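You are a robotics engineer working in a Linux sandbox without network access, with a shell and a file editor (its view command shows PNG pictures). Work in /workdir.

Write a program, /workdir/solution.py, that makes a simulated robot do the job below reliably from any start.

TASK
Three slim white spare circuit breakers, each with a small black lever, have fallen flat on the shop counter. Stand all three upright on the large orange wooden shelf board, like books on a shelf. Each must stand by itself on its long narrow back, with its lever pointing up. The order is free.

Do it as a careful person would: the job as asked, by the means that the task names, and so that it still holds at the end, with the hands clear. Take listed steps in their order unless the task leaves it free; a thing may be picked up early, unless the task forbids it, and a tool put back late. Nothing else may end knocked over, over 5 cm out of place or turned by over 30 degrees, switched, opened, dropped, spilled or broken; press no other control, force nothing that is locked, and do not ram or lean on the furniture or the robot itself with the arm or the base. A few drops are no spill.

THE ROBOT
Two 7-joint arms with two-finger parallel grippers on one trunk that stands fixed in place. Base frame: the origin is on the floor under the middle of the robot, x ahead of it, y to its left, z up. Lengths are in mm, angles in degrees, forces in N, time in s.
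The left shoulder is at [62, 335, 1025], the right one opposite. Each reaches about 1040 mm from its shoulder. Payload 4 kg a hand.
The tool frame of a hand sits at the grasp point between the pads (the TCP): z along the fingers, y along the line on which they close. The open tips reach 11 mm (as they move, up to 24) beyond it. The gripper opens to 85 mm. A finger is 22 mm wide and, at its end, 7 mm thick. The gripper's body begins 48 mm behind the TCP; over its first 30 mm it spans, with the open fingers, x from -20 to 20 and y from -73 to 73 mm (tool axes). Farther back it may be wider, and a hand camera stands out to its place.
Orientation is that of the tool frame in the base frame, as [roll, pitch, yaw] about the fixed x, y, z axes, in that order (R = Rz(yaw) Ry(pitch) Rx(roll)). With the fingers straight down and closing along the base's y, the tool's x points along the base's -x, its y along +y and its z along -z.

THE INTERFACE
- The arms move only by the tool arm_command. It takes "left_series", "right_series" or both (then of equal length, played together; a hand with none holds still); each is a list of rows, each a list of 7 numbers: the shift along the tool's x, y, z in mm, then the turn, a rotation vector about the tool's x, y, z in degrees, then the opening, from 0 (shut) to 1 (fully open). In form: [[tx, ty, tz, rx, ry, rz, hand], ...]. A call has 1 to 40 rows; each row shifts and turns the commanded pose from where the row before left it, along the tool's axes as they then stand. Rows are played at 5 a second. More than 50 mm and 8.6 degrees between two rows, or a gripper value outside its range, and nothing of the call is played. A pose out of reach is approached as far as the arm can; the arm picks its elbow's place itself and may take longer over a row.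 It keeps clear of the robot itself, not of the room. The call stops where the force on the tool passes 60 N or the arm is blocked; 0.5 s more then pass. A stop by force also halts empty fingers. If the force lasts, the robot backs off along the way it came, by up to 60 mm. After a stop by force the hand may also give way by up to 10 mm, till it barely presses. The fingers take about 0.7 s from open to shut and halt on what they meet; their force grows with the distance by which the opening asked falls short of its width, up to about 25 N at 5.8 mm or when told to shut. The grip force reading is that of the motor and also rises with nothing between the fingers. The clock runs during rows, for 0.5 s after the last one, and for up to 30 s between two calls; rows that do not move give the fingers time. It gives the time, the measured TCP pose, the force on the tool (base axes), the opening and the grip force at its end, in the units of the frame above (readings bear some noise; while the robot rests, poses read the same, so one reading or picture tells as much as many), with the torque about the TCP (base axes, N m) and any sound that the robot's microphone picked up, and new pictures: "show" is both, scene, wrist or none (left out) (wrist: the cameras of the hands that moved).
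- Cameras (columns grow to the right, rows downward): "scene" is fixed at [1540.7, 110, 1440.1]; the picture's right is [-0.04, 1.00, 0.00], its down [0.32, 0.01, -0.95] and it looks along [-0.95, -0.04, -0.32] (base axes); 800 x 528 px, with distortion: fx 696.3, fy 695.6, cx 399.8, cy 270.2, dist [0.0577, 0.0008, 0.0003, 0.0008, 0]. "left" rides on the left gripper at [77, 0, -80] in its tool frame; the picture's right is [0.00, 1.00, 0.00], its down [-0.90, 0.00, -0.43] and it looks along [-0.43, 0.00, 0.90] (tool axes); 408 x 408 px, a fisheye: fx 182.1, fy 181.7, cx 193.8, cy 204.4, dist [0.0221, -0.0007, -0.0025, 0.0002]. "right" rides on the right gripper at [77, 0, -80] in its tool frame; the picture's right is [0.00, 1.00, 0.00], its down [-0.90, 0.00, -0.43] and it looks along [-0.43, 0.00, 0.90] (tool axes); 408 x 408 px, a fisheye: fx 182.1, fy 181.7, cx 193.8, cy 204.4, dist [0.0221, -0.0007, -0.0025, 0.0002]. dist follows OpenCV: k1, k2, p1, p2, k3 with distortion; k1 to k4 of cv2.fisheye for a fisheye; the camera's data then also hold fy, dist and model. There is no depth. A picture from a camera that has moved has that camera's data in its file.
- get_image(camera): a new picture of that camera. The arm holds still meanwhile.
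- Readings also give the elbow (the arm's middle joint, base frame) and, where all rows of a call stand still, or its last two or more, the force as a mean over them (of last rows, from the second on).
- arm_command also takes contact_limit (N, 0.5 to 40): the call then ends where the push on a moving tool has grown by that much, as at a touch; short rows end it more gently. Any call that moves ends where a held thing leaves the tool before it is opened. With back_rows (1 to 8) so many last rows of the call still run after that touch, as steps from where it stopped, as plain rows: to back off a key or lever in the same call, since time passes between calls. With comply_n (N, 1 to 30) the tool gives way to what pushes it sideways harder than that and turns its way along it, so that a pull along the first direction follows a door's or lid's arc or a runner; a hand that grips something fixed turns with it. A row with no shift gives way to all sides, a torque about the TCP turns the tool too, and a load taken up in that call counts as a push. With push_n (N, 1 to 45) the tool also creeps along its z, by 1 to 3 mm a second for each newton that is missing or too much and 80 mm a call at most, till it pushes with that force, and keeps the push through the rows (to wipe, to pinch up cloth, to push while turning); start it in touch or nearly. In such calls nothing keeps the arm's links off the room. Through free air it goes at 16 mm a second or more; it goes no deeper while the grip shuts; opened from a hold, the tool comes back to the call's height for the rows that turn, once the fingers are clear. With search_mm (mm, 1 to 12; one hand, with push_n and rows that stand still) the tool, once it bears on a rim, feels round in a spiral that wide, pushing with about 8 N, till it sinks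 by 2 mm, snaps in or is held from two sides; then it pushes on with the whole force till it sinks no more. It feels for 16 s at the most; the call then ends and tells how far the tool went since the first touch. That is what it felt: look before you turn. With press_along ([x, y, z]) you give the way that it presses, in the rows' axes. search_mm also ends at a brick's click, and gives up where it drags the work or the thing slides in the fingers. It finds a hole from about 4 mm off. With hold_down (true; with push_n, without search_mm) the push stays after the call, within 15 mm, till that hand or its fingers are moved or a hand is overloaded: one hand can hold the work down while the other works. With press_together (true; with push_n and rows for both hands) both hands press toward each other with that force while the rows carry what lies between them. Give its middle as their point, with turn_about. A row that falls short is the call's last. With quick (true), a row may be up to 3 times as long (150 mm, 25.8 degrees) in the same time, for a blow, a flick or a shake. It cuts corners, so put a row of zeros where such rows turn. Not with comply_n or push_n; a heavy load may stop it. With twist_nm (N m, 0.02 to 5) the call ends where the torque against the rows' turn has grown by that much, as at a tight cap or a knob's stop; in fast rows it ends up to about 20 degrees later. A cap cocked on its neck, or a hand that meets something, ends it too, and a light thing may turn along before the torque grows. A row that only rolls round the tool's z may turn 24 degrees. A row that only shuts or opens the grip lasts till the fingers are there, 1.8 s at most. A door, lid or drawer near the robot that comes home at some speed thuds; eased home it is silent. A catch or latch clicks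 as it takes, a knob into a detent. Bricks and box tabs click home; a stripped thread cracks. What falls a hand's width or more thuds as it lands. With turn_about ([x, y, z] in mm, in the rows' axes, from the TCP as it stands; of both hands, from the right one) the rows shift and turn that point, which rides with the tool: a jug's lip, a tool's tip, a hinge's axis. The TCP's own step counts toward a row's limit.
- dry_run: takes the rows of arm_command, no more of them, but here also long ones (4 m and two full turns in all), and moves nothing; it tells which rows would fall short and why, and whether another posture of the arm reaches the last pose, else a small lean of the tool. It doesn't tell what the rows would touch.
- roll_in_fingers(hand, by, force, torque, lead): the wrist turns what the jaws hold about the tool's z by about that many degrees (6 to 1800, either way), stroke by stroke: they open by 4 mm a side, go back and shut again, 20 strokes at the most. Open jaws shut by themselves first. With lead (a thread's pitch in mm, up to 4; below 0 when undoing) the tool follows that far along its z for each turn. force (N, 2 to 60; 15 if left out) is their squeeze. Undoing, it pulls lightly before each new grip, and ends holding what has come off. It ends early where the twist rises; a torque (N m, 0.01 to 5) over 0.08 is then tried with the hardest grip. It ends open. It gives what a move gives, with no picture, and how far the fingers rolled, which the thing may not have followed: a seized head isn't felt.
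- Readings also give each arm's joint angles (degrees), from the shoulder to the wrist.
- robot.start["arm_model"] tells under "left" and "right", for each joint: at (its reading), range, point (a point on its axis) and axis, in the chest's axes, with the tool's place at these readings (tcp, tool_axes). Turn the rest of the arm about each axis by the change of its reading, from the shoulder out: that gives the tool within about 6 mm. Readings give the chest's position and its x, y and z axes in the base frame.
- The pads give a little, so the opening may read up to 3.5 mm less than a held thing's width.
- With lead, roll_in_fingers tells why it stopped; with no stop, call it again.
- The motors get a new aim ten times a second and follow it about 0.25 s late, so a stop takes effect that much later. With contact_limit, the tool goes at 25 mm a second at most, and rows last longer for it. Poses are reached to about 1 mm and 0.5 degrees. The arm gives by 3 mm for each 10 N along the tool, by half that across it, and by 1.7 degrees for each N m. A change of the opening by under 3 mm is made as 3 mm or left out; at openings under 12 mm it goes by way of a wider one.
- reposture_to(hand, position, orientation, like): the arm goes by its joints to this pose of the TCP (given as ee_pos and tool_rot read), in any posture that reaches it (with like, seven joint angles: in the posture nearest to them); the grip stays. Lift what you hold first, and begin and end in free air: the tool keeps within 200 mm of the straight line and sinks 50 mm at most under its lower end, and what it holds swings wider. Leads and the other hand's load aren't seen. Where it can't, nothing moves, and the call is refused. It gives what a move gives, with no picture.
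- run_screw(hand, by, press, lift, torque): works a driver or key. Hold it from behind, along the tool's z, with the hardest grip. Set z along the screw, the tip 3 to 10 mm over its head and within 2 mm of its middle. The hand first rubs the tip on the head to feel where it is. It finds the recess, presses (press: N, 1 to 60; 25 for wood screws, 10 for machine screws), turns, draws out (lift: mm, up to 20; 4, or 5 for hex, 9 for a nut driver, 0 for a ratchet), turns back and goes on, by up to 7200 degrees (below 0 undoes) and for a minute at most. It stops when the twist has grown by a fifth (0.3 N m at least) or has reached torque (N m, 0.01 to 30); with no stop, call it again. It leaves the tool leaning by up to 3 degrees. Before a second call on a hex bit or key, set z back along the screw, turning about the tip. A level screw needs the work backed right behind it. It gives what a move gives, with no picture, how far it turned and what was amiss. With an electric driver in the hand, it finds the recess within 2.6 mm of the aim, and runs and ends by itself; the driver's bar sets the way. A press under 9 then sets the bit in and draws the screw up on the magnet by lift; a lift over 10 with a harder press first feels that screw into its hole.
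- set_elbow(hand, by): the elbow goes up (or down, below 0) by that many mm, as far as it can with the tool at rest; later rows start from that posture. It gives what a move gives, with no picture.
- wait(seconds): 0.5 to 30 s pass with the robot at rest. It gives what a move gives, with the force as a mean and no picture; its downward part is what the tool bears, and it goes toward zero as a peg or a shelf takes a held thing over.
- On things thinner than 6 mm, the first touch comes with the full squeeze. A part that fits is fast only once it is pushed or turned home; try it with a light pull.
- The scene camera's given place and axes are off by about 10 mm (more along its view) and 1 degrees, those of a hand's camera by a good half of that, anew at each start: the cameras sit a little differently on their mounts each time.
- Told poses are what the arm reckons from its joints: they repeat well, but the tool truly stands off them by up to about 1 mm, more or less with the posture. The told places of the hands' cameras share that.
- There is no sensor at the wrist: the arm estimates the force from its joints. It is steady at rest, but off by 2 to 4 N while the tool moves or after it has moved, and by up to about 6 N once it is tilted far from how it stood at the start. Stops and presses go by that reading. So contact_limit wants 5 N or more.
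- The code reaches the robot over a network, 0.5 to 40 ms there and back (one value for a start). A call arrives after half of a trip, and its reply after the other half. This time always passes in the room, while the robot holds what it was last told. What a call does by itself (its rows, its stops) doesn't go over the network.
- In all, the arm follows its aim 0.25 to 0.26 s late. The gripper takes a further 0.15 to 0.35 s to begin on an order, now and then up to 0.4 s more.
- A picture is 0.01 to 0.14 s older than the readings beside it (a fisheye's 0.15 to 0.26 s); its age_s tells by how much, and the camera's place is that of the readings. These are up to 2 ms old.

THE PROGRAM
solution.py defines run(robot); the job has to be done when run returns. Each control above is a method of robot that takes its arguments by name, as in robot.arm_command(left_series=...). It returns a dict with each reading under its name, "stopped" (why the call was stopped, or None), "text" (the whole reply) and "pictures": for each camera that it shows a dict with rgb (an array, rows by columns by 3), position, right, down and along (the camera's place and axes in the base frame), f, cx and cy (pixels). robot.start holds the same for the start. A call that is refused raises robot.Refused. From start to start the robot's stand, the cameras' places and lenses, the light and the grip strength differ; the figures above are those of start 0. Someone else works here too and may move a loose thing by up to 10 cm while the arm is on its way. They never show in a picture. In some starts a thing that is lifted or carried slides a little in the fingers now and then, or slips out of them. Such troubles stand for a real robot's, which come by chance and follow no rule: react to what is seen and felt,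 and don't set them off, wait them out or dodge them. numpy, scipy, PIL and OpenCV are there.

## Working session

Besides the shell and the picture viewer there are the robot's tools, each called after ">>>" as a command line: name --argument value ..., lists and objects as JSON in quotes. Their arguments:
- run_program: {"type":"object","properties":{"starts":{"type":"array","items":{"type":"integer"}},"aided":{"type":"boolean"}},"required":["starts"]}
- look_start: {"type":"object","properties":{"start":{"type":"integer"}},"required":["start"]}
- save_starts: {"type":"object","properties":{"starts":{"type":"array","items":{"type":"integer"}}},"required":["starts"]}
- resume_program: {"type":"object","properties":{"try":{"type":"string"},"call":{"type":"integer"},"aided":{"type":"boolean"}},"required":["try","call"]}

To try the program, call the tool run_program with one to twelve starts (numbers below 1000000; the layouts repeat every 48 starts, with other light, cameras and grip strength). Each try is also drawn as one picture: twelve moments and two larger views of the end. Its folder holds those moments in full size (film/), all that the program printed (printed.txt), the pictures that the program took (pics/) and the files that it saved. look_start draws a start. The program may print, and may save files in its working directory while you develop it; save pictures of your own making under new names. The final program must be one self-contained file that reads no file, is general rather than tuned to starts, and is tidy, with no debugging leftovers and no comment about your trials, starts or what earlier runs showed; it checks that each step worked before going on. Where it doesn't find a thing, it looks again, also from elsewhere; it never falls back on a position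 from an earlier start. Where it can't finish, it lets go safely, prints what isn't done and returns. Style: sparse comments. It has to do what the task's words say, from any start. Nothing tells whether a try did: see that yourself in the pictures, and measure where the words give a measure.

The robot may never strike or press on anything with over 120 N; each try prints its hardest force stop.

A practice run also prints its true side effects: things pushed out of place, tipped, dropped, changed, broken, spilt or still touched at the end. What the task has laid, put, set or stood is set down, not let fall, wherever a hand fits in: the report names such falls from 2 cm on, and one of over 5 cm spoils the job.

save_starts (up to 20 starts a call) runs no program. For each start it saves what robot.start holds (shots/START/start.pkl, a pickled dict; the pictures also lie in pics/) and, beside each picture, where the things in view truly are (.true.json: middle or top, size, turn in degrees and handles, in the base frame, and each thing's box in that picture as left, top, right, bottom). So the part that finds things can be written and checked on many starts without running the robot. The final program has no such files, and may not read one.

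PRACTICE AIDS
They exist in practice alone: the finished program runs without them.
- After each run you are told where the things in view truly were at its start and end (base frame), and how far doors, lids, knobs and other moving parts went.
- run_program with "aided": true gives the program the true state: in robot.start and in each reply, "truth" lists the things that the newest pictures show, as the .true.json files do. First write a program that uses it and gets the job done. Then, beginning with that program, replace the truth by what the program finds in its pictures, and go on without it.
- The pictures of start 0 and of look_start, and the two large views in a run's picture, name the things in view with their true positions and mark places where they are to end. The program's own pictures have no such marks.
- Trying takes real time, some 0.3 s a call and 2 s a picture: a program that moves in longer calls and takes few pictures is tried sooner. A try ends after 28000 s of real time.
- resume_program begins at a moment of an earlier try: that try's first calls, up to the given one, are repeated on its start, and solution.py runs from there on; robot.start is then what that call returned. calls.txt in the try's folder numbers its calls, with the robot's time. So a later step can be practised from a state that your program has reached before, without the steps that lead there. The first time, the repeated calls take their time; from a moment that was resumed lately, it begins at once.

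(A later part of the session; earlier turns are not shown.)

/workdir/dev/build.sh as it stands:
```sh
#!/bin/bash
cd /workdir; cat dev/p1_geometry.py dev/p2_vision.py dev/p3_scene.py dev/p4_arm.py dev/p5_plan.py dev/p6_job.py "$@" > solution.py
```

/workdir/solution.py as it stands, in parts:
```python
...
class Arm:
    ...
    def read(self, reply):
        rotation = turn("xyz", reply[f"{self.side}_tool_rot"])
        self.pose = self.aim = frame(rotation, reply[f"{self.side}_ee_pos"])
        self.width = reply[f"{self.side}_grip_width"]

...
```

```bash
cd /workdir && dev/build.sh dev/debug.py && python -c "import ast;ast.parse(open('solution.py').read())" && wc -l solution.py && cat dev/show.sh dev/summary.py dev/moved.py
```

```text
1399 solution.py
#!/bin/bash
for r in "$@"; do echo "== $r"; grep -E '^(SURVEY|MOVE|NO MOVE|  MISHAP|  AIM|  SEAT|  THOROUGH|  scores|  B )' /workdir/runs/$r/log.txt | sed -E 's/ board \[.*//; s/ lean0//g; s/\.0,/,/g' | awk '/^  B /{ split($0,a,"err "); gsub(/[][,]/,"",a[2]); split(a[2],e," "); if (e[1]^2+e[2]^2+e[3]^2>16 || $0~/lean/) print; next} {print}' | cut -c1-190; done
import sys,glob,re,pickle,numpy as np
for d in sorted(glob.glob(f'/workdir/runs/{sys.argv[1]}_start*'),key=lambda d:int(d.split('start')[1])):
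    try: t=open(d+'/log.txt').read()
    except: print(d,'no log'); continue
    errs=[np.linalg.norm(eval(m)) for m in re.findall(r'^  B .*err (\[.*?\])',t,re.M)]
    sc=[eval(m) for m in re.findall(r'scores (\[.*?\]) of \d+\nSURVEY',t)]
    print(d.split('/')[-1],'moves',t.count('\nMOVE'),'nomove',t.count('NO MOVE'),'left',len(re.findall(r'MOVE.* left ',t)),'takefail',t.count('MISHAP take'),'slips',t.count('MISHAP deliver')-t.count('FORCED'),'forced',t.count('FORCED'),'aimfail',len(re.findall(r'AIM #\d+ none',t)),'thorough',t.count('THOROUGH'),'lean',len(re.findall(r'^  B .*lean[1-9]',t,re.M)),'bad',sum(e>6 for e in errs),'minscore',min((min(s) for s in sc if s),default=0),'|',open(d+'/printed.txt').read().strip()[-70:])
import sys,pickle,glob,numpy as np
for d in sorted(glob.glob(f'/workdir/runs/{sys.argv[1]}*')):
    L=pickle.load(open(d+'/log.pkl','rb')); known=[]
    for i,e in enumerate(L):
        for t in e['truth'] or []:
            if 'breaker' in t['name']: continue
            same=[k for k in known if k['name']==t['name'] and np.linalg.norm(np.subtract(k['centre'],t['centre']))<(55 if 'bit' in t['name'] or 'pencil' in t['name'] or 'clamp' in t['name'] else 150)]
            if not same: known.append(t); continue
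            k=min(same,key=lambda k:np.linalg.norm(np.subtract(k['centre'],t['centre'])))
            if np.linalg.norm(np.subtract(k['centre'],t['centre']))>2.5 or abs(k.get('yaw',0)-t.get('yaw',0))>3:
                print(d.split('/')[-1],f'#{i+1}',t['name'],k['centre'],k.get('yaw'),'>',t['centre'],t.get('yaw')); known.remove(k); known.append(t)
```

>>> run_program --starts '[100,101,102,103,104,105,106,107,108,109,110,111]' --aided false

```text
start 100: the program ran to its end; ended at 317 s after 134 calls; force stops 0; side effects: none; picture: runs/016_start100/film.png
truly, at the start (base frame, mm): spare breaker middle [850.0, -106.0, 1069.0], turned -90.0 degrees; veneered shelf board middle [798.0, 305.0, 1084.0], turned -130.0 degrees; spare breaker middle [800.0, -246.0, 1069.0], turned -90.0 degrees; spare breaker middle [650.0, -286.0, 1069.0], turned -90.0 degrees; screw case middle [564.0, -47.0, 1074.0], turned -130.0 degrees; drill bit middle [598.0, 123.0, 1063.0], turned -160.0 degrees; drill bit middle [661.0, 75.0, 1063.0], turned -130.0 degrees; bit pack middle [693.0, -56.0, 1065.0], turned -125.0 degrees
truly, at the end (base frame, mm): spare breaker middle [718.0, 207.0, 1128.0], turned 50.0 degrees; veneered shelf board middle [798.0, 305.0, 1084.0], turned -130.0 degrees; spare breaker middle [738.0, 232.0, 1128.0], turned 51.0 degrees; spare breaker middle [758.0, 257.0, 1128.0], turned 50.0 degrees; screw bag middle [589.0, 532.0, 1080.0], turned -125.0 degrees; wall plug bag middle [733.0, 535.0, 1107.0], turned -130.0 degrees; screw case middle [564.0, -47.0, 1074.0], turned -130.0 degrees; bit pack middle [693.0, -56.0, 1065.0], turned -125.0 degrees; first bar clamp release middle [676.0, 652.0, 1072.0], slid to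 -0.0 (shut 0.0, open 5.0); first bar clamp jaw middle [663.0, 691.0, 1072.0], slid to 0.0 (shut -44.0, open 130.0); wire coil middle [595.0, -525.0, 1085.0], turned -70.0 degrees; carpenter pencil middle [550.0, 735.0, 1063.0], turned -102.0 degrees; drill bit middle [598.0, 123.0, 1063.0], turned -160.0 degrees; bar clamp middle [664.0, 651.0, 1072.0], turned -152.0 degrees; drill bit middle [661.0, 75.0, 1063.0], turned -130.0 degrees; first bar clamp trigger middle [661.0, 745.0, 1072.0], turned to -0.0 degrees (shut 0.0, open 20.0)
truly, parts that move: first bar clamp release slides from 0 (shut) to 5 (open) mm: -0 at the start, -0 to -0 on the way, -0 at the end; first bar clamp jaw slides from -44 (shut) to 130 (open) mm: 0 at the start, 0 to 0 on the way, 0 at the end; first bar clamp trigger turns from 0 (shut) to 20 (open) degrees: -0 at the start, -0 to -0 on the way, -0 at the end
All three breakers stand on the board.

start 101: the program ran to its end; ended at 426 s after 196 calls; force stops 0; side effects: none; picture: runs/016_start101/film.png
truly, at the start (base frame, mm): spare breaker middle [800.0, -56.0, 1069.0], turned -90.0 degrees; veneered shelf board middle [748.0, 355.0, 1084.0], turned -130.0 degrees; spare breaker middle [750.0, -196.0, 1069.0], turned -90.0 degrees; spare breaker middle [600.0, -236.0, 1069.0], turned -90.0 degrees; screw case middle [514.0, 3.0, 1074.0], turned -130.0 degrees; drill bit middle [548.0, 173.0, 1063.0], turned -160.0 degrees; drill bit middle [611.0, 125.0, 1063.0], turned -130.0 degrees; bit pack middle [643.0, -6.0, 1065.0], turned -125.0 degrees; wire coil middle [545.0, -475.0, 1085.0], turned -70.0 degrees
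truly, at the end (base frame, mm): spare breaker middle [668.0, 258.0, 1128.0], turned 50.0 degrees; veneered shelf board middle [748.0, 355.0, 1084.0], turned -130.0 degrees; spare breaker middle [688.0, 282.0, 1128.0], turned 49.0 degrees; spare breaker middle [708.0, 306.0, 1128.0], turned 50.0 degrees; screw bag middle [539.0, 582.0, 1080.0], turned -125.0 degrees; wall plug bag middle [683.0, 585.0, 1107.0], turned -130.0 degrees; plywood offcut middle [746.0, 367.0, 1068.0], turned -132.0 degrees; bit pack middle [643.0, -6.0, 1065.0], turned -125.0 degrees; wire coil middle [545.0, -475.0, 1085.0], turned -70.0 degrees; screw case middle [514.0, 3.0, 1074.0], turned -130.0 degrees; drill bit middle [548.0, 173.0, 1063.0], turned -160.0 degrees; first bar clamp release middle [626.0, 702.0, 1072.0], slid to -0.0 (shut 0.0, open 5.0); drill bit middle [611.0, 125.0, 1063.0], turned -130.0 degrees; first bar clamp jaw middle [613.0, 741.0, 1072.0], slid to 0.0 (shut -44.0, open 130.0); knotted carrier bag middle [720.0, -540.0, 1122.0], turned -110.0 degrees; bar clamp middle [614.0, 701.0, 1072.0], turned -152.0 degrees
truly, parts that move: first bar clamp release slides from 0 (shut) to 5 (open) mm: -0 at the start, -0 to -0 on the way, -0 at the end; first bar clamp jaw slides from -44 (shut) to 130 (open) mm: 0 at the start, 0 to 0 on the way, 0 at the end; first bar clamp trigger turns from 0 (shut) to 20 (open) degrees: -0 at the start, -0 to -0 on the way, -0 at the end
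All three breakers stand on the board.

start 102: the program ran to its end; ended at 264 s after 120 calls; force stops 0; side effects: none; picture: runs/016_start102/film.png
truly, at the start (base frame, mm): spare breaker middle [800.0, -156.0, 1069.0], turned -90.0 degrees; veneered shelf board middle [748.0, 255.0, 1084.0], turned -130.0 degrees; spare breaker middle [750.0, -296.0, 1069.0], turned -90.0 degrees; spare breaker middle [600.0, -336.0, 1069.0], turned -90.0 degrees; drill bit middle [548.0, 73.0, 1063.0], turned -160.0 degrees; screw case middle [514.0, -97.0, 1074.0], turned -130.0 degrees; drill bit middle [611.0, 25.0, 1063.0], turned -130.0 degrees; bit pack middle [642.0, -106.0, 1065.0], turned -125.0 degrees; screw bag middle [539.0, 482.0, 1080.0], turned -125.0 degrees
truly, at the end (base frame, mm): spare breaker middle [688.0, 182.0, 1128.0], turned 51.0 degrees; veneered shelf board middle [748.0, 255.0, 1084.0], turned -130.0 degrees; spare breaker middle [669.0, 157.0, 1128.0], turned 50.0 degrees; spare breaker middle [707.0, 205.0, 1128.0], turned 50.0 degrees; screw bag middle [539.0, 482.0, 1080.0], turned -125.0 degrees; wall plug bag middle [683.0, 485.0, 1107.0], turned -130.0 degrees; screw case middle [514.0, -97.0, 1074.0], turned -130.0 degrees; bit pack middle [642.0, -106.0, 1065.0], turned -125.0 degrees; first bar clamp jaw middle [613.0, 641.0, 1072.0], slid to 0.0 (shut -44.0, open 130.0); plywood offcut middle [746.0, 267.0, 1068.0], turned -132.0 degrees; bar clamp middle [614.0, 601.0, 1072.0], turned -152.0 degrees; drill bit middle [611.0, 25.0, 1063.0], turned -130.0 degrees; first bar clamp trigger middle [610.0, 695.0, 1072.0], turned to -0.0 degrees (shut 0.0, open 20.0); carpenter pencil middle [500.0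, 685.0, 1063.0], turned -102.0 degrees; drill bit middle [548.0, 73.0, 1063.0], turned -160.0 degrees; tool belt middle [864.0, 554.0, 1122.0], turned -132.0 degrees
truly, parts that move: first bar clamp release slides from 0 (shut) to 5 (open) mm: -0 at the start, -0 to -0 on the way, -0 at the end; first bar clamp jaw slides from -44 (shut) to 130 (open) mm: 0 at the start, 0 to 0 on the way, 0 at the end; first bar clamp trigger turns from 0 (shut) to 20 (open) degrees: -0 at the start, -0 to -0 on the way, -0 at the end
All three breakers stand on the board.

start 103: the program ran to its end; ended at 286 s after 129 calls; force stops 0; side effects: none; picture: runs/016_start103/film.png
truly, at the start (base frame, mm): spare breaker middle [800.0, -106.0, 1069.0], turned -90.0 degrees; veneered shelf board middle [748.0, 305.0, 1084.0], turned -130.0 degrees; spare breaker middle [750.0, -246.0, 1069.0], turned -90.0 degrees; spare breaker middle [600.0, -286.0, 1069.0], turned -90.0 degrees; drill bit middle [548.0, 123.0, 1063.0], turned -160.0 degrees; screw case middle [514.0, -47.0, 1074.0], turned -130.0 degrees; drill bit middle [611.0, 75.0, 1063.0], turned -130.0 degrees; bit pack middle [643.0, -56.0, 1065.0], turned -125.0 degrees; wire coil middle [545.0, -525.0, 1085.0], turned -70.0 degrees
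truly, at the end (base frame, mm): spare breaker middle [668.0, 204.0, 1128.0], turned 50.0 degrees; veneered shelf board middle [748.0, 305.0, 1084.0], turned -130.0 degrees; spare breaker middle [688.0, 229.0, 1128.0], turned 50.0 degrees; spare breaker middle [706.0, 256.0, 1128.0], turned 50.0 degrees; screw bag middle [539.0, 532.0, 1080.0], turned -125.0 degrees; wall plug bag middle [683.0, 535.0, 1107.0], turned -130.0 degrees; screw case middle [514.0, -47.0, 1074.0], turned -130.0 degrees; bit pack middle [643.0, -56.0, 1065.0], turned -125.0 degrees; plywood offcut middle [746.0, 317.0, 1068.0], turned -132.0 degrees; first bar clamp release middle [626.0, 652.0, 1072.0], slid to -0.0 (shut 0.0, open 5.0); first bar clamp jaw middle [613.0, 691.0, 1072.0], slid to 0.0 (shut -44.0, open 130.0); wire coil middle [545.0, -525.0, 1085.0], turned -70.0 degrees; bar clamp middle [614.0, 651.0, 1072.0], turned -152.0 degrees; drill bit middle [548.0, 123.0, 1063.0], turned -160.0 degrees; carpenter pencil middle [500.0, 735.0, 1063.0], turned -102.0 degrees; drill bit middle [611.0, 75.0, 1063.0], turned -130.0 degrees
truly, parts that move: first bar clamp release slides from 0 (shut) to 5 (open) mm: -0 at the start, -0 to -0 on the way, -0 at the end; first bar clamp jaw slides from -44 (shut) to 130 (open) mm: 0 at the start, 0 to 0 on the way, 0 at the end; first bar clamp trigger turns from 0 (shut) to 20 (open) degrees: -0 at the start, -0 to -0 on the way, -0 at the end
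All three breakers stand on the board.

start 104: the program ran to its end; ended at 449 s after 184 calls; force stops 0; side effects: none; picture: runs/016_start104/film.png
truly, at the start (base frame, mm): spare breaker middle [850.0, -106.0, 1069.0], turned -90.0 degrees; veneered shelf board middle [798.0, 305.0, 1084.0], turned -130.0 degrees; spare breaker middle [800.0, -246.0, 1069.0], turned -90.0 degrees; spare breaker middle [650.0, -286.0, 1069.0], turned -90.0 degrees; screw case middle [564.0, -47.0, 1074.0], turned -130.0 degrees; drill bit middle [598.0, 123.0, 1063.0], turned -160.0 degrees; drill bit middle [661.0, 75.0, 1063.0], turned -130.0 degrees; bit pack middle [693.0, -56.0, 1065.0], turned -125.0 degrees
truly, at the end (base frame, mm): spare breaker middle [714.0, 211.0, 1128.0], turned 51.0 degrees; veneered shelf board middle [798.0, 305.0, 1084.0], turned -130.0 degrees; spare breaker middle [735.0, 234.0, 1128.0], turned 50.0 degrees; spare breaker middle [756.0, 256.0, 1128.0], turned 50.0 degrees; screw bag middle [589.0, 532.0, 1080.0], turned -125.0 degrees; wall plug bag middle [733.0, 535.0, 1107.0], turned -130.0 degrees; screw case middle [564.0, -47.0, 1074.0], turned -130.0 degrees; bit pack middle [693.0, -56.0, 1065.0], turned -125.0 degrees; first bar clamp release middle [676.0, 652.0, 1072.0], slid to -0.0 (shut 0.0, open 5.0); first bar clamp jaw middle [663.0, 691.0, 1072.0], slid to 0.0 (shut -44.0, open 130.0); wire coil middle [595.0, -525.0, 1085.0], turned -70.0 degrees; carpenter pencil middle [550.0, 735.0, 1063.0], turned -102.0 degrees; drill bit middle [598.0, 123.0, 1063.0], turned -160.0 degrees; bar clamp middle [664.0, 651.0, 1072.0], turned -152.0 degrees; drill bit middle [661.0, 75.0, 1063.0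], turned -130.0 degrees; first bar clamp trigger middle [661.0, 745.0, 1072.0], turned to -0.0 degrees (shut 0.0, open 20.0)
truly, parts that move: first bar clamp release slides from 0 (shut) to 5 (open) mm: -0 at the start, -0 to -0 on the way, -0 at the end; first bar clamp jaw slides from -44 (shut) to 130 (open) mm: 0 at the start, 0 to 0 on the way, 0 at the end; first bar clamp trigger turns from 0 (shut) to 20 (open) degrees: -0 at the start, -0 to -0 on the way, -0 at the end
All three breakers stand on the board.

start 105: the program ran to its end; ended at 595 s after 272 calls; force stops 0; side effects: none; picture: runs/016_start105/film.png
truly, at the start (base frame, mm): spare breaker middle [800.0, -56.0, 1069.0], turned -90.0 degrees; veneered shelf board middle [748.0, 355.0, 1084.0], turned -130.0 degrees; spare breaker middle [750.0, -196.0, 1069.0], turned -90.0 degrees; spare breaker middle [600.0, -236.0, 1069.0], turned -90.0 degrees; screw case middle [514.0, 3.0, 1074.0], turned -130.0 degrees; drill bit middle [548.0, 173.0, 1063.0], turned -160.0 degrees; drill bit middle [611.0, 125.0, 1063.0], turned -130.0 degrees; bit pack middle [643.0, -6.0, 1065.0], turned -125.0 degrees; wire coil middle [545.0, -475.0, 1085.0], turned -70.0 degrees
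truly, at the end (base frame, mm): spare breaker middle [659.0, 249.0, 1128.0], turned 50.0 degrees; veneered shelf board middle [748.0, 355.0, 1084.0], turned -130.0 degrees; spare breaker middle [705.0, 304.0, 1128.0], turned 50.0 degrees; spare breaker middle [679.0, 272.0, 1128.0], turned 50.0 degrees; screw bag middle [539.0, 582.0, 1080.0], turned -125.0 degrees; wall plug bag middle [683.0, 585.0, 1107.0], turned -130.0 degrees; plywood offcut middle [746.0, 367.0, 1068.0], turned -132.0 degrees; wire coil middle [545.0, -475.0, 1085.0], turned -70.0 degrees; bit pack middle [643.0, -6.0, 1065.0], turned -125.0 degrees; screw case middle [514.0, 3.0, 1074.0], turned -130.0 degrees; drill bit middle [548.0, 173.0, 1063.0], turned -160.0 degrees; first bar clamp release middle [626.0, 702.0, 1072.0], slid to -0.0 (shut 0.0, open 5.0); first bar clamp jaw middle [613.0, 741.0, 1072.0], slid to 0.0 (shut -44.0, open 130.0); drill bit middle [611.0, 125.0, 1063.0], turned -130.0 degrees; knotted carrier bag middle [720.0, -540.0, 1122.0], turned -110.0 degrees; bar clamp middle [614.0, 701.0, 1072.0], turned -152.0 degrees
truly, parts that move: first bar clamp release slides from 0 (shut) to 5 (open) mm: -0 at the start, -0 to -0 on the way, -0 at the end; first bar clamp jaw slides from -44 (shut) to 130 (open) mm: 0 at the start, 0 to 0 on the way, 0 at the end; first bar clamp trigger turns from 0 (shut) to 20 (open) degrees: -0 at the start, -0 to -0 on the way, -0 at the end
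All three breakers stand on the board.

start 106: the program ran to its end; ended at 297 s after 120 calls; force stops 0; side effects: none; picture: runs/016_start106/film.png
truly, at the start (base frame, mm): spare breaker middle [800.0, -156.0, 1069.0], turned -90.0 degrees; veneered shelf board middle [748.0, 255.0, 1084.0], turned -130.0 degrees; spare breaker middle [750.0, -296.0, 1069.0], turned -90.0 degrees; spare breaker middle [600.0, -336.0, 1069.0], turned -90.0 degrees; drill bit middle [548.0, 73.0, 1063.0], turned -160.0 degrees; screw case middle [514.0, -97.0, 1074.0], turned -130.0 degrees; drill bit middle [611.0, 25.0, 1063.0], turned -130.0 degrees; bit pack middle [642.0, -106.0, 1065.0], turned -125.0 degrees
truly, at the end (base frame, mm): spare breaker middle [667.0, 159.0, 1128.0], turned 50.0 degrees; veneered shelf board middle [748.0, 255.0, 1084.0], turned -130.0 degrees; spare breaker middle [687.0, 182.0, 1128.0], turned 50.0 degrees; spare breaker middle [707.0, 206.0, 1128.0], turned 51.0 degrees; screw bag middle [539.0, 482.0, 1080.0], turned -125.0 degrees; wall plug bag middle [683.0, 485.0, 1107.0], turned -130.0 degrees; screw case middle [514.0, -97.0, 1074.0], turned -130.0 degrees; bit pack middle [642.0, -106.0, 1065.0], turned -125.0 degrees; first bar clamp release middle [626.0, 602.0, 1072.0], slid to -0.0 (shut 0.0, open 5.0); first bar clamp jaw middle [613.0, 641.0, 1072.0], slid to 0.0 (shut -44.0, open 130.0); plywood offcut middle [746.0, 267.0, 1068.0], turned -132.0 degrees; bar clamp middle [614.0, 601.0, 1072.0], turned -152.0 degrees; carpenter pencil middle [500.0, 685.0, 1063.0], turned -102.0 degrees; drill bit middle [611.0, 25.0, 1063.0], turned -130.0 degrees; first bar clamp trigger middle [610.0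, 695.0, 1072.0], turned to -0.0 degrees (shut 0.0, open 20.0); drill bit middle [548.0, 73.0, 1063.0], turned -160.0 degrees
truly, parts that move: first bar clamp release slides from 0 (shut) to 5 (open) mm: -0 at the start, -0 to -0 on the way, -0 at the end; first bar clamp jaw slides from -44 (shut) to 130 (open) mm: 0 at the start, 0 to 0 on the way, 0 at the end; first bar clamp trigger turns from 0 (shut) to 20 (open) degrees: -0 at the start, -0 to -0 on the way, -0 at the end
All three breakers stand on the board.

start 107: the program ran to its end; ended at 332 s after 153 calls; force stops 0; side effects: none; picture: runs/016_start107/film.png
truly, at the start (base frame, mm): spare breaker middle [800.0, -106.0, 1069.0], turned -90.0 degrees; veneered shelf board middle [748.0, 305.0, 1084.0], turned -130.0 degrees; spare breaker middle [750.0, -246.0, 1069.0], turned -90.0 degrees; spare breaker middle [600.0, -286.0, 1069.0], turned -90.0 degrees; drill bit middle [548.0, 123.0, 1063.0], turned -160.0 degrees; screw case middle [514.0, -47.0, 1074.0], turned -130.0 degrees; drill bit middle [611.0, 75.0, 1063.0], turned -130.0 degrees; bit pack middle [643.0, -56.0, 1065.0], turned -125.0 degrees; wire coil middle [545.0, -525.0, 1085.0], turned -70.0 degrees
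truly, at the end (base frame, mm): spare breaker middle [669.0, 210.0, 1128.0], turned 50.0 degrees; veneered shelf board middle [748.0, 305.0, 1084.0], turned -130.0 degrees; spare breaker middle [687.0, 232.0, 1128.0], turned 50.0 degrees; spare breaker middle [707.0, 257.0, 1128.0], turned 50.0 degrees; screw bag middle [539.0, 532.0, 1080.0], turned -125.0 degrees; wall plug bag middle [683.0, 535.0, 1107.0], turned -130.0 degrees; screw case middle [514.0, -47.0, 1074.0], turned -130.0 degrees; bit pack middle [643.0, -56.0, 1065.0], turned -125.0 degrees; first bar clamp release middle [626.0, 652.0, 1072.0], slid to -0.0 (shut 0.0, open 5.0); first bar clamp jaw middle [613.0, 691.0, 1072.0], slid to 0.0 (shut -44.0, open 130.0); wire coil middle [545.0, -525.0, 1085.0], turned -70.0 degrees; bar clamp middle [614.0, 651.0, 1072.0], turned -152.0 degrees; drill bit middle [548.0, 123.0, 1063.0], turned -160.0 degrees; drill bit middle [611.0, 75.0, 1063.0], turned -130.0 degrees; first bar clamp trigger middle [611.0, 745.0, 1072.0], turned to -0.0 degrees (shut 0.0, open 20.0); tool belt middle [864.0, 604.0, 1122.0], turned -132.0 degrees
truly, parts that move: first bar clamp release slides from 0 (shut) to 5 (open) mm: -0 at the start, -0 to -0 on the way, -0 at the end; first bar clamp jaw slides from -44 (shut) to 130 (open) mm: 0 at the start, 0 to 0 on the way, 0 at the end; first bar clamp trigger turns from 0 (shut) to 20 (open) degrees: -0 at the start, -0 to -0 on the way, -0 at the end
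All three breakers stand on the board.

start 108: the program ran to its end; ended at 317 s after 134 calls; force stops 0; side effects: none; picture: runs/016_start108/film.png
truly, at the start (base frame, mm): spare breaker middle [850.0, -106.0, 1069.0], turned -90.0 degrees; veneered shelf board middle [798.0, 305.0, 1084.0], turned -130.0 degrees; spare breaker middle [800.0, -246.0, 1069.0], turned -90.0 degrees; spare breaker middle [650.0, -286.0, 1069.0], turned -90.0 degrees; drill bit middle [598.0, 123.0, 1063.0], turned -160.0 degrees; screw case middle [564.0, -47.0, 1074.0], turned -130.0 degrees; drill bit middle [661.0, 75.0, 1063.0], turned -130.0 degrees; bit pack middle [693.0, -56.0, 1065.0], turned -125.0 degrees
truly, at the end (base frame, mm): spare breaker middle [715.0, 207.0, 1128.0], turned 50.0 degrees; veneered shelf board middle [798.0, 305.0, 1084.0], turned -130.0 degrees; spare breaker middle [735.0, 231.0, 1128.0], turned 50.0 degrees; spare breaker middle [755.0, 256.0, 1128.0], turned 50.0 degrees; screw bag middle [589.0, 532.0, 1080.0], turned -125.0 degrees; wall plug bag middle [733.0, 535.0, 1107.0], turned -130.0 degrees; screw case middle [564.0, -47.0, 1074.0], turned -130.0 degrees; bit pack middle [693.0, -56.0, 1065.0], turned -125.0 degrees; first bar clamp release middle [676.0, 652.0, 1072.0], slid to -0.0 (shut 0.0, open 5.0); first bar clamp jaw middle [663.0, 691.0, 1072.0], slid to 0.0 (shut -44.0, open 130.0); wire coil middle [595.0, -525.0, 1085.0], turned -70.0 degrees; drill bit middle [598.0, 123.0, 1063.0], turned -160.0 degrees; bar clamp middle [664.0, 651.0, 1072.0], turned -152.0 degrees; first bar clamp trigger middle [661.0, 745.0, 1072.0], turned to -0.0 degrees (shut 0.0, open 20.0); drill bit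 middle [661.0, 75.0, 1063.0], turned -130.0 degrees
truly, parts that move: first bar clamp release slides from 0 (shut) to 5 (open) mm: -0 at the start, -0 to -0 on the way, -0 at the end; first bar clamp jaw slides from -44 (shut) to 130 (open) mm: 0 at the start, 0 to 0 on the way, 0 at the end; first bar clamp trigger turns from 0 (shut) to 20 (open) degrees: -0 at the start, -0 to -0 on the way, -0 at the end
All three breakers stand on the board.

start 109: the program ran to its end; ended at 478 s after 225 calls; force stops 0; side effects: none; picture: runs/016_start109/film.png
truly, at the start (base frame, mm): spare breaker middle [800.0, -56.0, 1069.0], turned -90.0 degrees; veneered shelf board middle [748.0, 355.0, 1084.0], turned -130.0 degrees; spare breaker middle [750.0, -196.0, 1069.0], turned -90.0 degrees; spare breaker middle [600.0, -236.0, 1069.0], turned -90.0 degrees; screw case middle [514.0, 3.0, 1074.0], turned -130.0 degrees; drill bit middle [548.0, 173.0, 1063.0], turned -160.0 degrees; drill bit middle [611.0, 125.0, 1063.0], turned -130.0 degrees; bit pack middle [643.0, -6.0, 1065.0], turned -125.0 degrees; wire coil middle [545.0, -475.0, 1085.0], turned -70.0 degrees
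truly, at the end (base frame, mm): spare breaker middle [666.0, 257.0, 1128.0], turned 50.0 degrees; veneered shelf board middle [748.0, 355.0, 1084.0], turned -130.0 degrees; spare breaker middle [687.0, 282.0, 1128.0], turned 50.0 degrees; spare breaker middle [706.0, 307.0, 1128.0], turned 50.0 degrees; screw bag middle [539.0, 582.0, 1080.0], turned -125.0 degrees; wall plug bag middle [683.0, 585.0, 1107.0], turned -130.0 degrees; bit pack middle [643.0, -6.0, 1065.0], turned -125.0 degrees; wire coil middle [545.0, -475.0, 1085.0], turned -70.0 degrees; screw case middle [514.0, 3.0, 1074.0], turned -130.0 degrees; drill bit middle [548.0, 173.0, 1063.0], turned -160.0 degrees; first bar clamp release middle [626.0, 702.0, 1072.0], slid to -0.0 (shut 0.0, open 5.0); first bar clamp jaw middle [613.0, 741.0, 1072.0], slid to 0.0 (shut -44.0, open 130.0); drill bit middle [611.0, 125.0, 1063.0], turned -130.0 degrees; knotted carrier bag middle [720.0, -540.0, 1122.0], turned -110.0 degrees; bar clamp middle [614.0, 701.0, 1072.0], turned -152.0 degrees; carpenter pencil middle [500.0, 785.0, 1063.0], turned -102.0 degrees
truly, parts that move: first bar clamp release slides from 0 (shut) to 5 (open) mm: -0 at the start, -0 to -0 on the way, -0 at the end; first bar clamp jaw slides from -44 (shut) to 130 (open) mm: 0 at the start, 0 to 0 on the way, 0 at the end; first bar clamp trigger turns from 0 (shut) to 20 (open) degrees: -0 at the start, -0 to -0 on the way, -0 at the end
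All three breakers stand on the board.

start 110: the program ran to its end; ended at 267 s after 120 calls; force stops 0; side effects: none; picture: runs/016_start110/film.png
truly, at the start (base frame, mm): spare breaker middle [800.0, -156.0, 1069.0], turned -90.0 degrees; veneered shelf board middle [748.0, 255.0, 1084.0], turned -130.0 degrees; spare breaker middle [750.0, -296.0, 1069.0], turned -90.0 degrees; spare breaker middle [600.0, -336.0, 1069.0], turned -90.0 degrees; drill bit middle [548.0, 73.0, 1063.0], turned -160.0 degrees; screw case middle [514.0, -97.0, 1074.0], turned -130.0 degrees; drill bit middle [611.0, 25.0, 1063.0], turned -130.0 degrees; bit pack middle [642.0, -106.0, 1065.0], turned -125.0 degrees
truly, at the end (base frame, mm): spare breaker middle [664.0, 160.0, 1128.0], turned 51.0 degrees; veneered shelf board middle [748.0, 255.0, 1084.0], turned -130.0 degrees; spare breaker middle [685.0, 185.0, 1128.0], turned 51.0 degrees; spare breaker middle [707.0, 208.0, 1128.0], turned 51.0 degrees; screw bag middle [539.0, 482.0, 1080.0], turned -125.0 degrees; wall plug bag middle [683.0, 485.0, 1107.0], turned -130.0 degrees; screw case middle [514.0, -97.0, 1074.0], turned -130.0 degrees; bit pack middle [642.0, -106.0, 1065.0], turned -125.0 degrees; first bar clamp jaw middle [613.0, 641.0, 1072.0], slid to 0.0 (shut -44.0, open 130.0); plywood offcut middle [746.0, 267.0, 1068.0], turned -132.0 degrees; bar clamp middle [614.0, 601.0, 1072.0], turned -152.0 degrees; first bar clamp trigger middle [610.0, 695.0, 1072.0], turned to -0.0 degrees (shut 0.0, open 20.0); drill bit middle [611.0, 25.0, 1063.0], turned -130.0 degrees; carpenter pencil middle [500.0, 685.0, 1063.0], turned -102.0 degrees; drill bit middle [548.0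, 73.0, 1063.0], turned -160.0 degrees; tool belt middle [864.0, 554.0, 1122.0], turned -132.0 degrees
truly, parts that move: first bar clamp release slides from 0 (shut) to 5 (open) mm: -0 at the start, -0 to -0 on the way, -0 at the end; first bar clamp jaw slides from -44 (shut) to 130 (open) mm: 0 at the start, 0 to 0 on the way, 0 at the end; first bar clamp trigger turns from 0 (shut) to 20 (open) degrees: -0 at the start, -0 to -0 on the way, -0 at the end
All three breakers stand on the board.

start 111: the program ran to its end; ended at 375 s after 161 calls; force stops 0; side effects: none; picture: runs/016_start111/film.png
truly, at the start (base frame, mm): spare breaker middle [800.0, -106.0, 1069.0], turned -90.0 degrees; veneered shelf board middle [748.0, 305.0, 1084.0], turned -130.0 degrees; spare breaker middle [750.0, -246.0, 1069.0], turned -90.0 degrees; spare breaker middle [600.0, -286.0, 1069.0], turned -90.0 degrees; drill bit middle [548.0, 123.0, 1063.0], turned -160.0 degrees; screw case middle [514.0, -47.0, 1074.0], turned -130.0 degrees; drill bit middle [611.0, 75.0, 1063.0], turned -130.0 degrees; bit pack middle [643.0, -56.0, 1065.0], turned -125.0 degrees; wire coil middle [545.0, -525.0, 1085.0], turned -70.0 degrees
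truly, at the end (base frame, mm): spare breaker middle [674.0, 222.0, 1128.0], turned 50.0 degrees; veneered shelf board middle [748.0, 305.0, 1084.0], turned -130.0 degrees; spare breaker middle [691.0, 246.0, 1128.0], turned 49.0 degrees; spare breaker middle [655.0, 195.0, 1128.0], turned 50.0 degrees; screw bag middle [539.0, 532.0, 1080.0], turned -125.0 degrees; wall plug bag middle [683.0, 535.0, 1107.0], turned -130.0 degrees; screw case middle [514.0, -47.0, 1074.0], turned -130.0 degrees; bit pack middle [643.0, -56.0, 1065.0], turned -125.0 degrees; plywood offcut middle [746.0, 317.0, 1068.0], turned -132.0 degrees; first bar clamp release middle [626.0, 652.0, 1072.0], slid to -0.0 (shut 0.0, open 5.0); first bar clamp jaw middle [613.0, 691.0, 1072.0], slid to 0.0 (shut -44.0, open 130.0); wire coil middle [545.0, -525.0, 1085.0], turned -70.0 degrees; bar clamp middle [614.0, 651.0, 1072.0], turned -152.0 degrees; drill bit middle [548.0, 123.0, 1063.0], turned -160.0 degrees; carpenter pencil middle [500.0, 735.0, 1063.0], turned -102.0 degrees; drill bit middle [611.0, 75.0, 1063.0], turned -130.0 degrees
truly, parts that move: first bar clamp release slides from 0 (shut) to 5 (open) mm: -0 at the start, -0 to -0 on the way, -0 at the end; first bar clamp jaw slides from -44 (shut) to 130 (open) mm: 0 at the start, 0 to 0 on the way, 0 at the end; first bar clamp trigger turns from 0 (shut) to 20 (open) degrees: -0 at the start, -0 to -0 on the way, -0 at the end
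All three breakers stand on the board.
```

```bash
cd /workdir && python dev/summary.py 016; dev/show.sh 016_start105 016_start111 | grep -v scores | head -120
```

```text
016_start100 moves 6 nomove 0 left 0 takefail 0 slips 0 forced 0 aimfail 0 thorough 1 lean 0 bad 0 minscore 0.65 | All three breakers stand on the board.
016_start101 moves 11 nomove 0 left 0 takefail 0 slips 4 forced 0 aimfail 1 thorough 0 lean 0 bad 0 minscore 0.7 | All three breakers stand on the board.
016_start102 moves 6 nomove 0 left 0 takefail 0 slips 0 forced 0 aimfail 0 thorough 0 lean 0 bad 0 minscore 0.7 | All three breakers stand on the board.
016_start103 moves 7 nomove 0 left 0 takefail 0 slips 0 forced 0 aimfail 1 thorough 0 lean 0 bad 0 minscore 0.7 | All three breakers stand on the board.
016_start104 moves 9 nomove 0 left 0 takefail 0 slips 2 forced 0 aimfail 0 thorough 1 lean 0 bad 0 minscore 0.66 | All three breakers stand on the board.
016_start105 moves 17 nomove 0 left 0 takefail 0 slips 4 forced 0 aimfail 6 thorough 1 lean 0 bad 0 minscore 0.7 | All three breakers stand on the board.
016_start106 moves 6 nomove 0 left 0 takefail 0 slips 0 forced 0 aimfail 0 thorough 0 lean 0 bad 0 minscore 0.67 | All three breakers stand on the board.
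016_start107 moves 8 nomove 0 left 0 takefail 0 slips 3 forced 0 aimfail 0 thorough 0 lean 0 bad 0 minscore 0.71 | All three breakers stand on the board.
016_start108 moves 6 nomove 0 left 0 takefail 0 slips 0 forced 0 aimfail 0 thorough 1 lean 0 bad 0 minscore 0.65 | All three breakers stand on the board.
016_start109 moves 13 nomove 0 left 1 takefail 0 slips 0 forced 0 aimfail 2 thorough 0 lean 0 bad 0 minscore 0.69 | All three breakers stand on the board.
016_start110 moves 6 nomove 0 left 0 takefail 0 slips 0 forced 0 aimfail 0 thorough 0 lean 0 bad 0 minscore 0.7 | All three breakers stand on the board.
016_start111 moves 9 nomove 0 left 0 takefail 0 slips 2 forced 0 aimfail 1 thorough 0 lean 0 bad 0 minscore 0.63 | All three breakers stand on the board.
== 016_start105
SURVEY #3 14s counter 1060.0
MOVE 6s done0 c8.9 right w65 q0.7 tilt 15>15 cam 0.3>0.3 | flat+ [599.8, -230.6, 1069.0] h-90 b1060.0 > flat+ [570, -144, 1069.0] h-90 b1060.0
  AIM #4 flat+ [600.2, -230.6, 1070.1] h-90 b1061.1 
  MISHAP deliver stopped in row 9 (right hand): the held thing left the tool; the commanded pose is now the measured one
SURVEY #7 9s counter 1060.0
MOVE 1s done0 c5.8 right w44 q1.3 tilt 30>60 cam -0.5>0.9 | flat+ [580.3, -169.9, 1069.0] h-86 b1060.0 > up+ [704, 304.4, 1120.7] h-130 b1090.7
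  AIM #7 none []
SURVEY #10 2s counter 1060.0
MOVE 1s done0 c6.6 right w44 q1.1 tilt 15>75 cam -0.3>1.0 | flat+ [580.9, -169.9, 1069.0] h-86 b1060.0 > up+ [704.4, 304, 1120.7] h-130 b1090.7
  AIM #10 none []
SURVEY #13 2s counter 1060.0
MOVE 5s done0 c9.2 right w65 q0.7 tilt 15>15 cam 0.3>0.3 | flat+ [580.4, -170.3, 1069.0] h-86 b1060.0 > flat+ [546, -120, 1069.0] h-90 b1060.0
  AIM #14 flat+ [581.1, -170, 1069.3] h-86 b1060.3 
SURVEY #17 2s counter 1060.0
MOVE 0s done0 c5.7 right w44 q1.3 tilt 30>60 cam -0.5>0.9 | flat+ [545.9, -120.4, 1069.0] h-90 b1060.0 > up+ [704.3, 304.7, 1120.7] h-130 b1090.7
  AIM #17 none []
SURVEY #20 2s counter 1060.0
MOVE 1s done0 c6.5 right w44 q1.1 tilt 15>75 cam -0.3>1.0 | flat+ [545.8, -120.5, 1069.0] h-90 b1060.0 > up+ [704, 304.2, 1120.7] h-130 b1090.7
  AIM #20 none []
SURVEY #23 2s counter 1060.0
MOVE 5s done0 c9.1 right w65 q0.8 tilt 30>30 cam 0.5>0.5 | flat+ [749, -190.3, 1069.0] h-90 b1060.0 > flat+ [690, -168, 1069.0] h-105 b1060.0
  AIM #24 flat+ [749.9, -190.6, 1070.3] h-90 b1061.3 
  MISHAP deliver stopped in row 10 (right hand): the held thing left the tool; the commanded pose is now the measured one
SURVEY #27 8s counter 1060.0
MOVE 1s done0 c6.0 right w44 q1.3 tilt 30>60 cam -0.5>0.9 | flat+ [715.4, -144.8, 1069.0] h-107 b1060.0 > up+ [704.5, 304.1, 1120.7] h-130 b1090.7
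  AIM #27 none []
SURVEY #30 2s counter 1060.0
MOVE 5s done0 c9.1 right w65 q0.8 tilt 30>30 cam 0.5>0.5 | flat+ [715.4, -144.4, 1069.0] h-107 b1060.0 > flat+ [666, -192, 1069.0] h-105 b1060.0
  AIM #31 flat+ [715.7, -144.4, 1069.4] h-107 b1060.4 
SURVEY #34 2s counter 1060.0
MOVE 1s done0 c5.7 right w44 q1.3 tilt 30>60 cam -0.5>0.9 | flat+ [665.1, -191.6, 1069.0] h-105 b1060.0 > up+ [704.5, 304.1, 1120.7] h-130 b1090.7
  AIM #35 flat+ [665.3, -192.1, 1068.8] h-105 b1059.8 
  MISHAP deliver stopped in row 6 (right hand): the held thing left the tool; the commanded pose is now the measured one
SURVEY #38 8s counter 1060.0
MOVE 1s done0 c7.5 right w44 q1.1 tilt 15>75 cam -0.3>1.0 | flat+ [672.9, -179.9, 1069.0] h-99 b1060.0 > up+ [704.2, 304, 1120.7] h-130 b1090.7
  AIM #38 none []
SURVEY #41 2s counter 1060.0
MOVE 5s done0 c9.3 right w65 q0.8 tilt 30>30 cam 0.5>0.5 | flat+ [672.9, -180.1, 1069.0] h-100 b1060.0 > flat+ [714, -216, 1069.0] h-120 b1060.0
  AIM #42 flat+ [673.4, -179.9, 1069.2] h-99 b1060.2 
SURVEY #45 1s counter 1060.0
MOVE 1s done0 c5.8 right w44 q1.3 tilt 30>60 cam -0.5>0.9 | flat+ [712.8, -217, 1069.0] h-120 b1060.0 > up+ [704.4, 304.1, 1120.7] h-130 b1090.7
  AIM #46 flat+ [713.6, -216, 1068.9] h-120 b1059.9 
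  SEAT #47 up+ [695, 291.9, 1137.9] h-130 lean2 b1107.4 
  SEAT #48 up+ [704.2, 303.7, 1117.7] h-130 b1087.6 
  THOROUGH
SURVEY #58 40s counter 1060.0
MOVE 0s done1 c7.4 right w44 q1.3 tilt 45>45 cam -0.7>0.7 | flat+ [545.5, -120.3, 1069.0] h-90 b1060.0 > up+ [675.9, 269.7, 1120.7] h-130 b1090.7
  AIM #59 flat+ [545.7, -119.4, 1068.6] h-90 b1059.6 
  SEAT #60 up+ [663.9, 255.4, 1137.4] h-130 lean1 b1107.3 
  SEAT #61 up+ [676.3, 270, 1123.1] h-130 b1093.0 
SURVEY #64 2s counter 1060.0
MOVE 1s done2 c9.1 right w65 q0.9 tilt 45>45 cam 0.7>0.7 | flat+ [798.9, -50.3, 1069.0] h-90 b1060.0 > flat+ [738, -96, 1069.0] h-105 b1060.0
  AIM #65 flat+ [798.9, -50.6, 1069.8] h-90 b1060.8 
SURVEY #68 2s counter 1060.0
MOVE 0s done2 c5.8 right w44 q1.3 tilt 45>45 cam -0.7>0.7 | flat+ [737.8, -96, 1069.0] h-106 b1060.0 > up+ [657.3, 246.7, 1120.7] h-130 b1090.7
  AIM #69 flat+ [739.2, -94, 1068.1] h-105 b1059.1 
  MISHAP deliver stopped in row 5 (right hand): the held thing left the tool; the commanded pose is now the measured one
SURVEY #72 2s counter 1060.0
MOVE 0s done2 c5.8 right w44 q1.3 tilt 45>45 cam -0.7>0.7 | flat+ [738.1, -95.3, 1069.0] h-106 b1060.0 > up+ [657.2, 246.7, 1120.7] h-130 b1090.7
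  AIM #73 flat+ [739.4, -93.9, 1068.5] h-106 b1059.5 
  SEAT #74 up+ [644, 231.5, 1140.6] h-130 lean3 b1109.9 
  SEAT #75 up+ [657.5, 247.5, 1122.3] h-130 lean1 b1092.1 
SURVEY #78 2s counter 1060.0
== 016_start111
SURVEY #3 15s counter 1060.4
MOVE 6s done0 c8.6 right w65 q0.7 tilt 15>15 cam 0.3>0.3 | flat+ [600.7, -279.8, 1069.4] h-90 b1060.4 > flat+ [570, -192, 1069.4] h-90 b1060.4
  AIM #4 none []
SURVEY #7 42s counter 1060.4
MOVE 5s done0 c8.8 right w65 q0.8 tilt 30>30 cam 0.5>0.5 | flat+ [750.9, -239.6, 1069.4] h-89 b1060.4 > flat+ [690, -192, 1069.4] h-105 b1060.4
  AIM #8 flat+ [749.8, -239.8, 1068.9] h-90 b1059.9 
SURVEY #11 2s counter 1060.4
MOVE 1s done0 c5.5 right w44 q1.3 tilt 30>60 cam -0.5>0.9 | flat+ [690.7, -191.5, 1069.4] h-105 b1060.4 > up+ [706.5, 256.8, 1122.5] h-130 b1092.5
  AIM #12 flat+ [690.2, -192.4, 1067.6] h-105 b1058.6 
  MISHAP deliver stopped in row 14 (right hand): the held thing left the tool; the commanded pose is now the measured one
SURVEY #15 2s counter 1060.4
MOVE 3s done1 c8.9 right w65 q0.9 tilt 45>45 cam 0.7>0.7 | flat+ [799.7, -99.2, 1069.4] h-90 b1060.4 > flat+ [738, -144, 1069.4] h-105 b1060.4
  AIM #16 flat+ [799.2, -99.9, 1068.1] h-90 b1059.1 
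SURVEY #19 2s counter 1060.4
MOVE 0s done1 c5.6 right w44 q1.3 tilt 45>45 cam -0.7>0.7 | flat+ [739.3, -144.3, 1069.4] h-106 b1060.4 > up+ [671.3, 220.5, 1122.5] h-129 b1092.5
  AIM #20 flat+ [739.9, -143.9, 1066.8] h-106 b1057.8 
  SEAT #21 up+ [659.8, 206, 1135.2] h-130 lean2 b1104.5 
  SEAT #22 up+ [672.5, 221, 1116.7] h-130 lean1 b1086.4 
SURVEY #25 2s counter 1060.4
MOVE 2s done2 c9.7 right w44 q1.0 tilt 15>15 cam -0.3>-0.3 | flat+ [557.1, -356.7, 1069.4] h-92 b1060.4 > flat+ [570, -216, 1069.4] h-90 b1060.4
  AIM #26 flat+ [555.8, -357, 1068.5] h-92 b1059.5 
SURVEY #29 2s counter 1060.4
MOVE 0s done2 c5.4 right w44 q1.3 tilt 30>60 cam -0.5>0.9 | flat+ [570.5, -218, 1069.4] h-90 b1060.4 > up+ [653.4, 197.3, 1122.5] h-130 b1092.5
  AIM #30 flat+ [570, -216.5, 1067.8] h-90 b1058.8 
  MISHAP deliver stopped in row 14 (right hand): the held thing left the tool; the commanded pose is now the measured one
SURVEY #33 8s counter 1060.4
MOVE 1s done2 c8.6 right w65 q0.8 tilt 30>30 cam 0.5>0.5 | flat+ [708.5, -155.1, 1069.4] h-56 b1060.4 > flat+ [714, -168, 1069.4] h-105 b1060.4
  AIM #34 flat+ [707.9, -155.8, 1068.8] h-56 b1059.8 
SURVEY #37 2s counter 1060.4
MOVE 0s done2 c5.3 right w44 q1.3 tilt 45>45 cam -0.7>0.7 | flat+ [715.9, -165.5, 1069.4] h-106 b1060.4 > up+ [653.9, 196.7, 1122.5] h-129 b1092.5
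  AIM #38 flat+ [716.8, -163, 1066.5] h-105 b1057.5 
  SEAT #39 up+ [643.7, 182.9, 1137.7] h-130 lean1 b1107.3 
  SEAT #40 up+ [652.9, 195.6, 1119.4] h-130 lean1 b1089.2 
SURVEY #43 2s counter 1060.4
```

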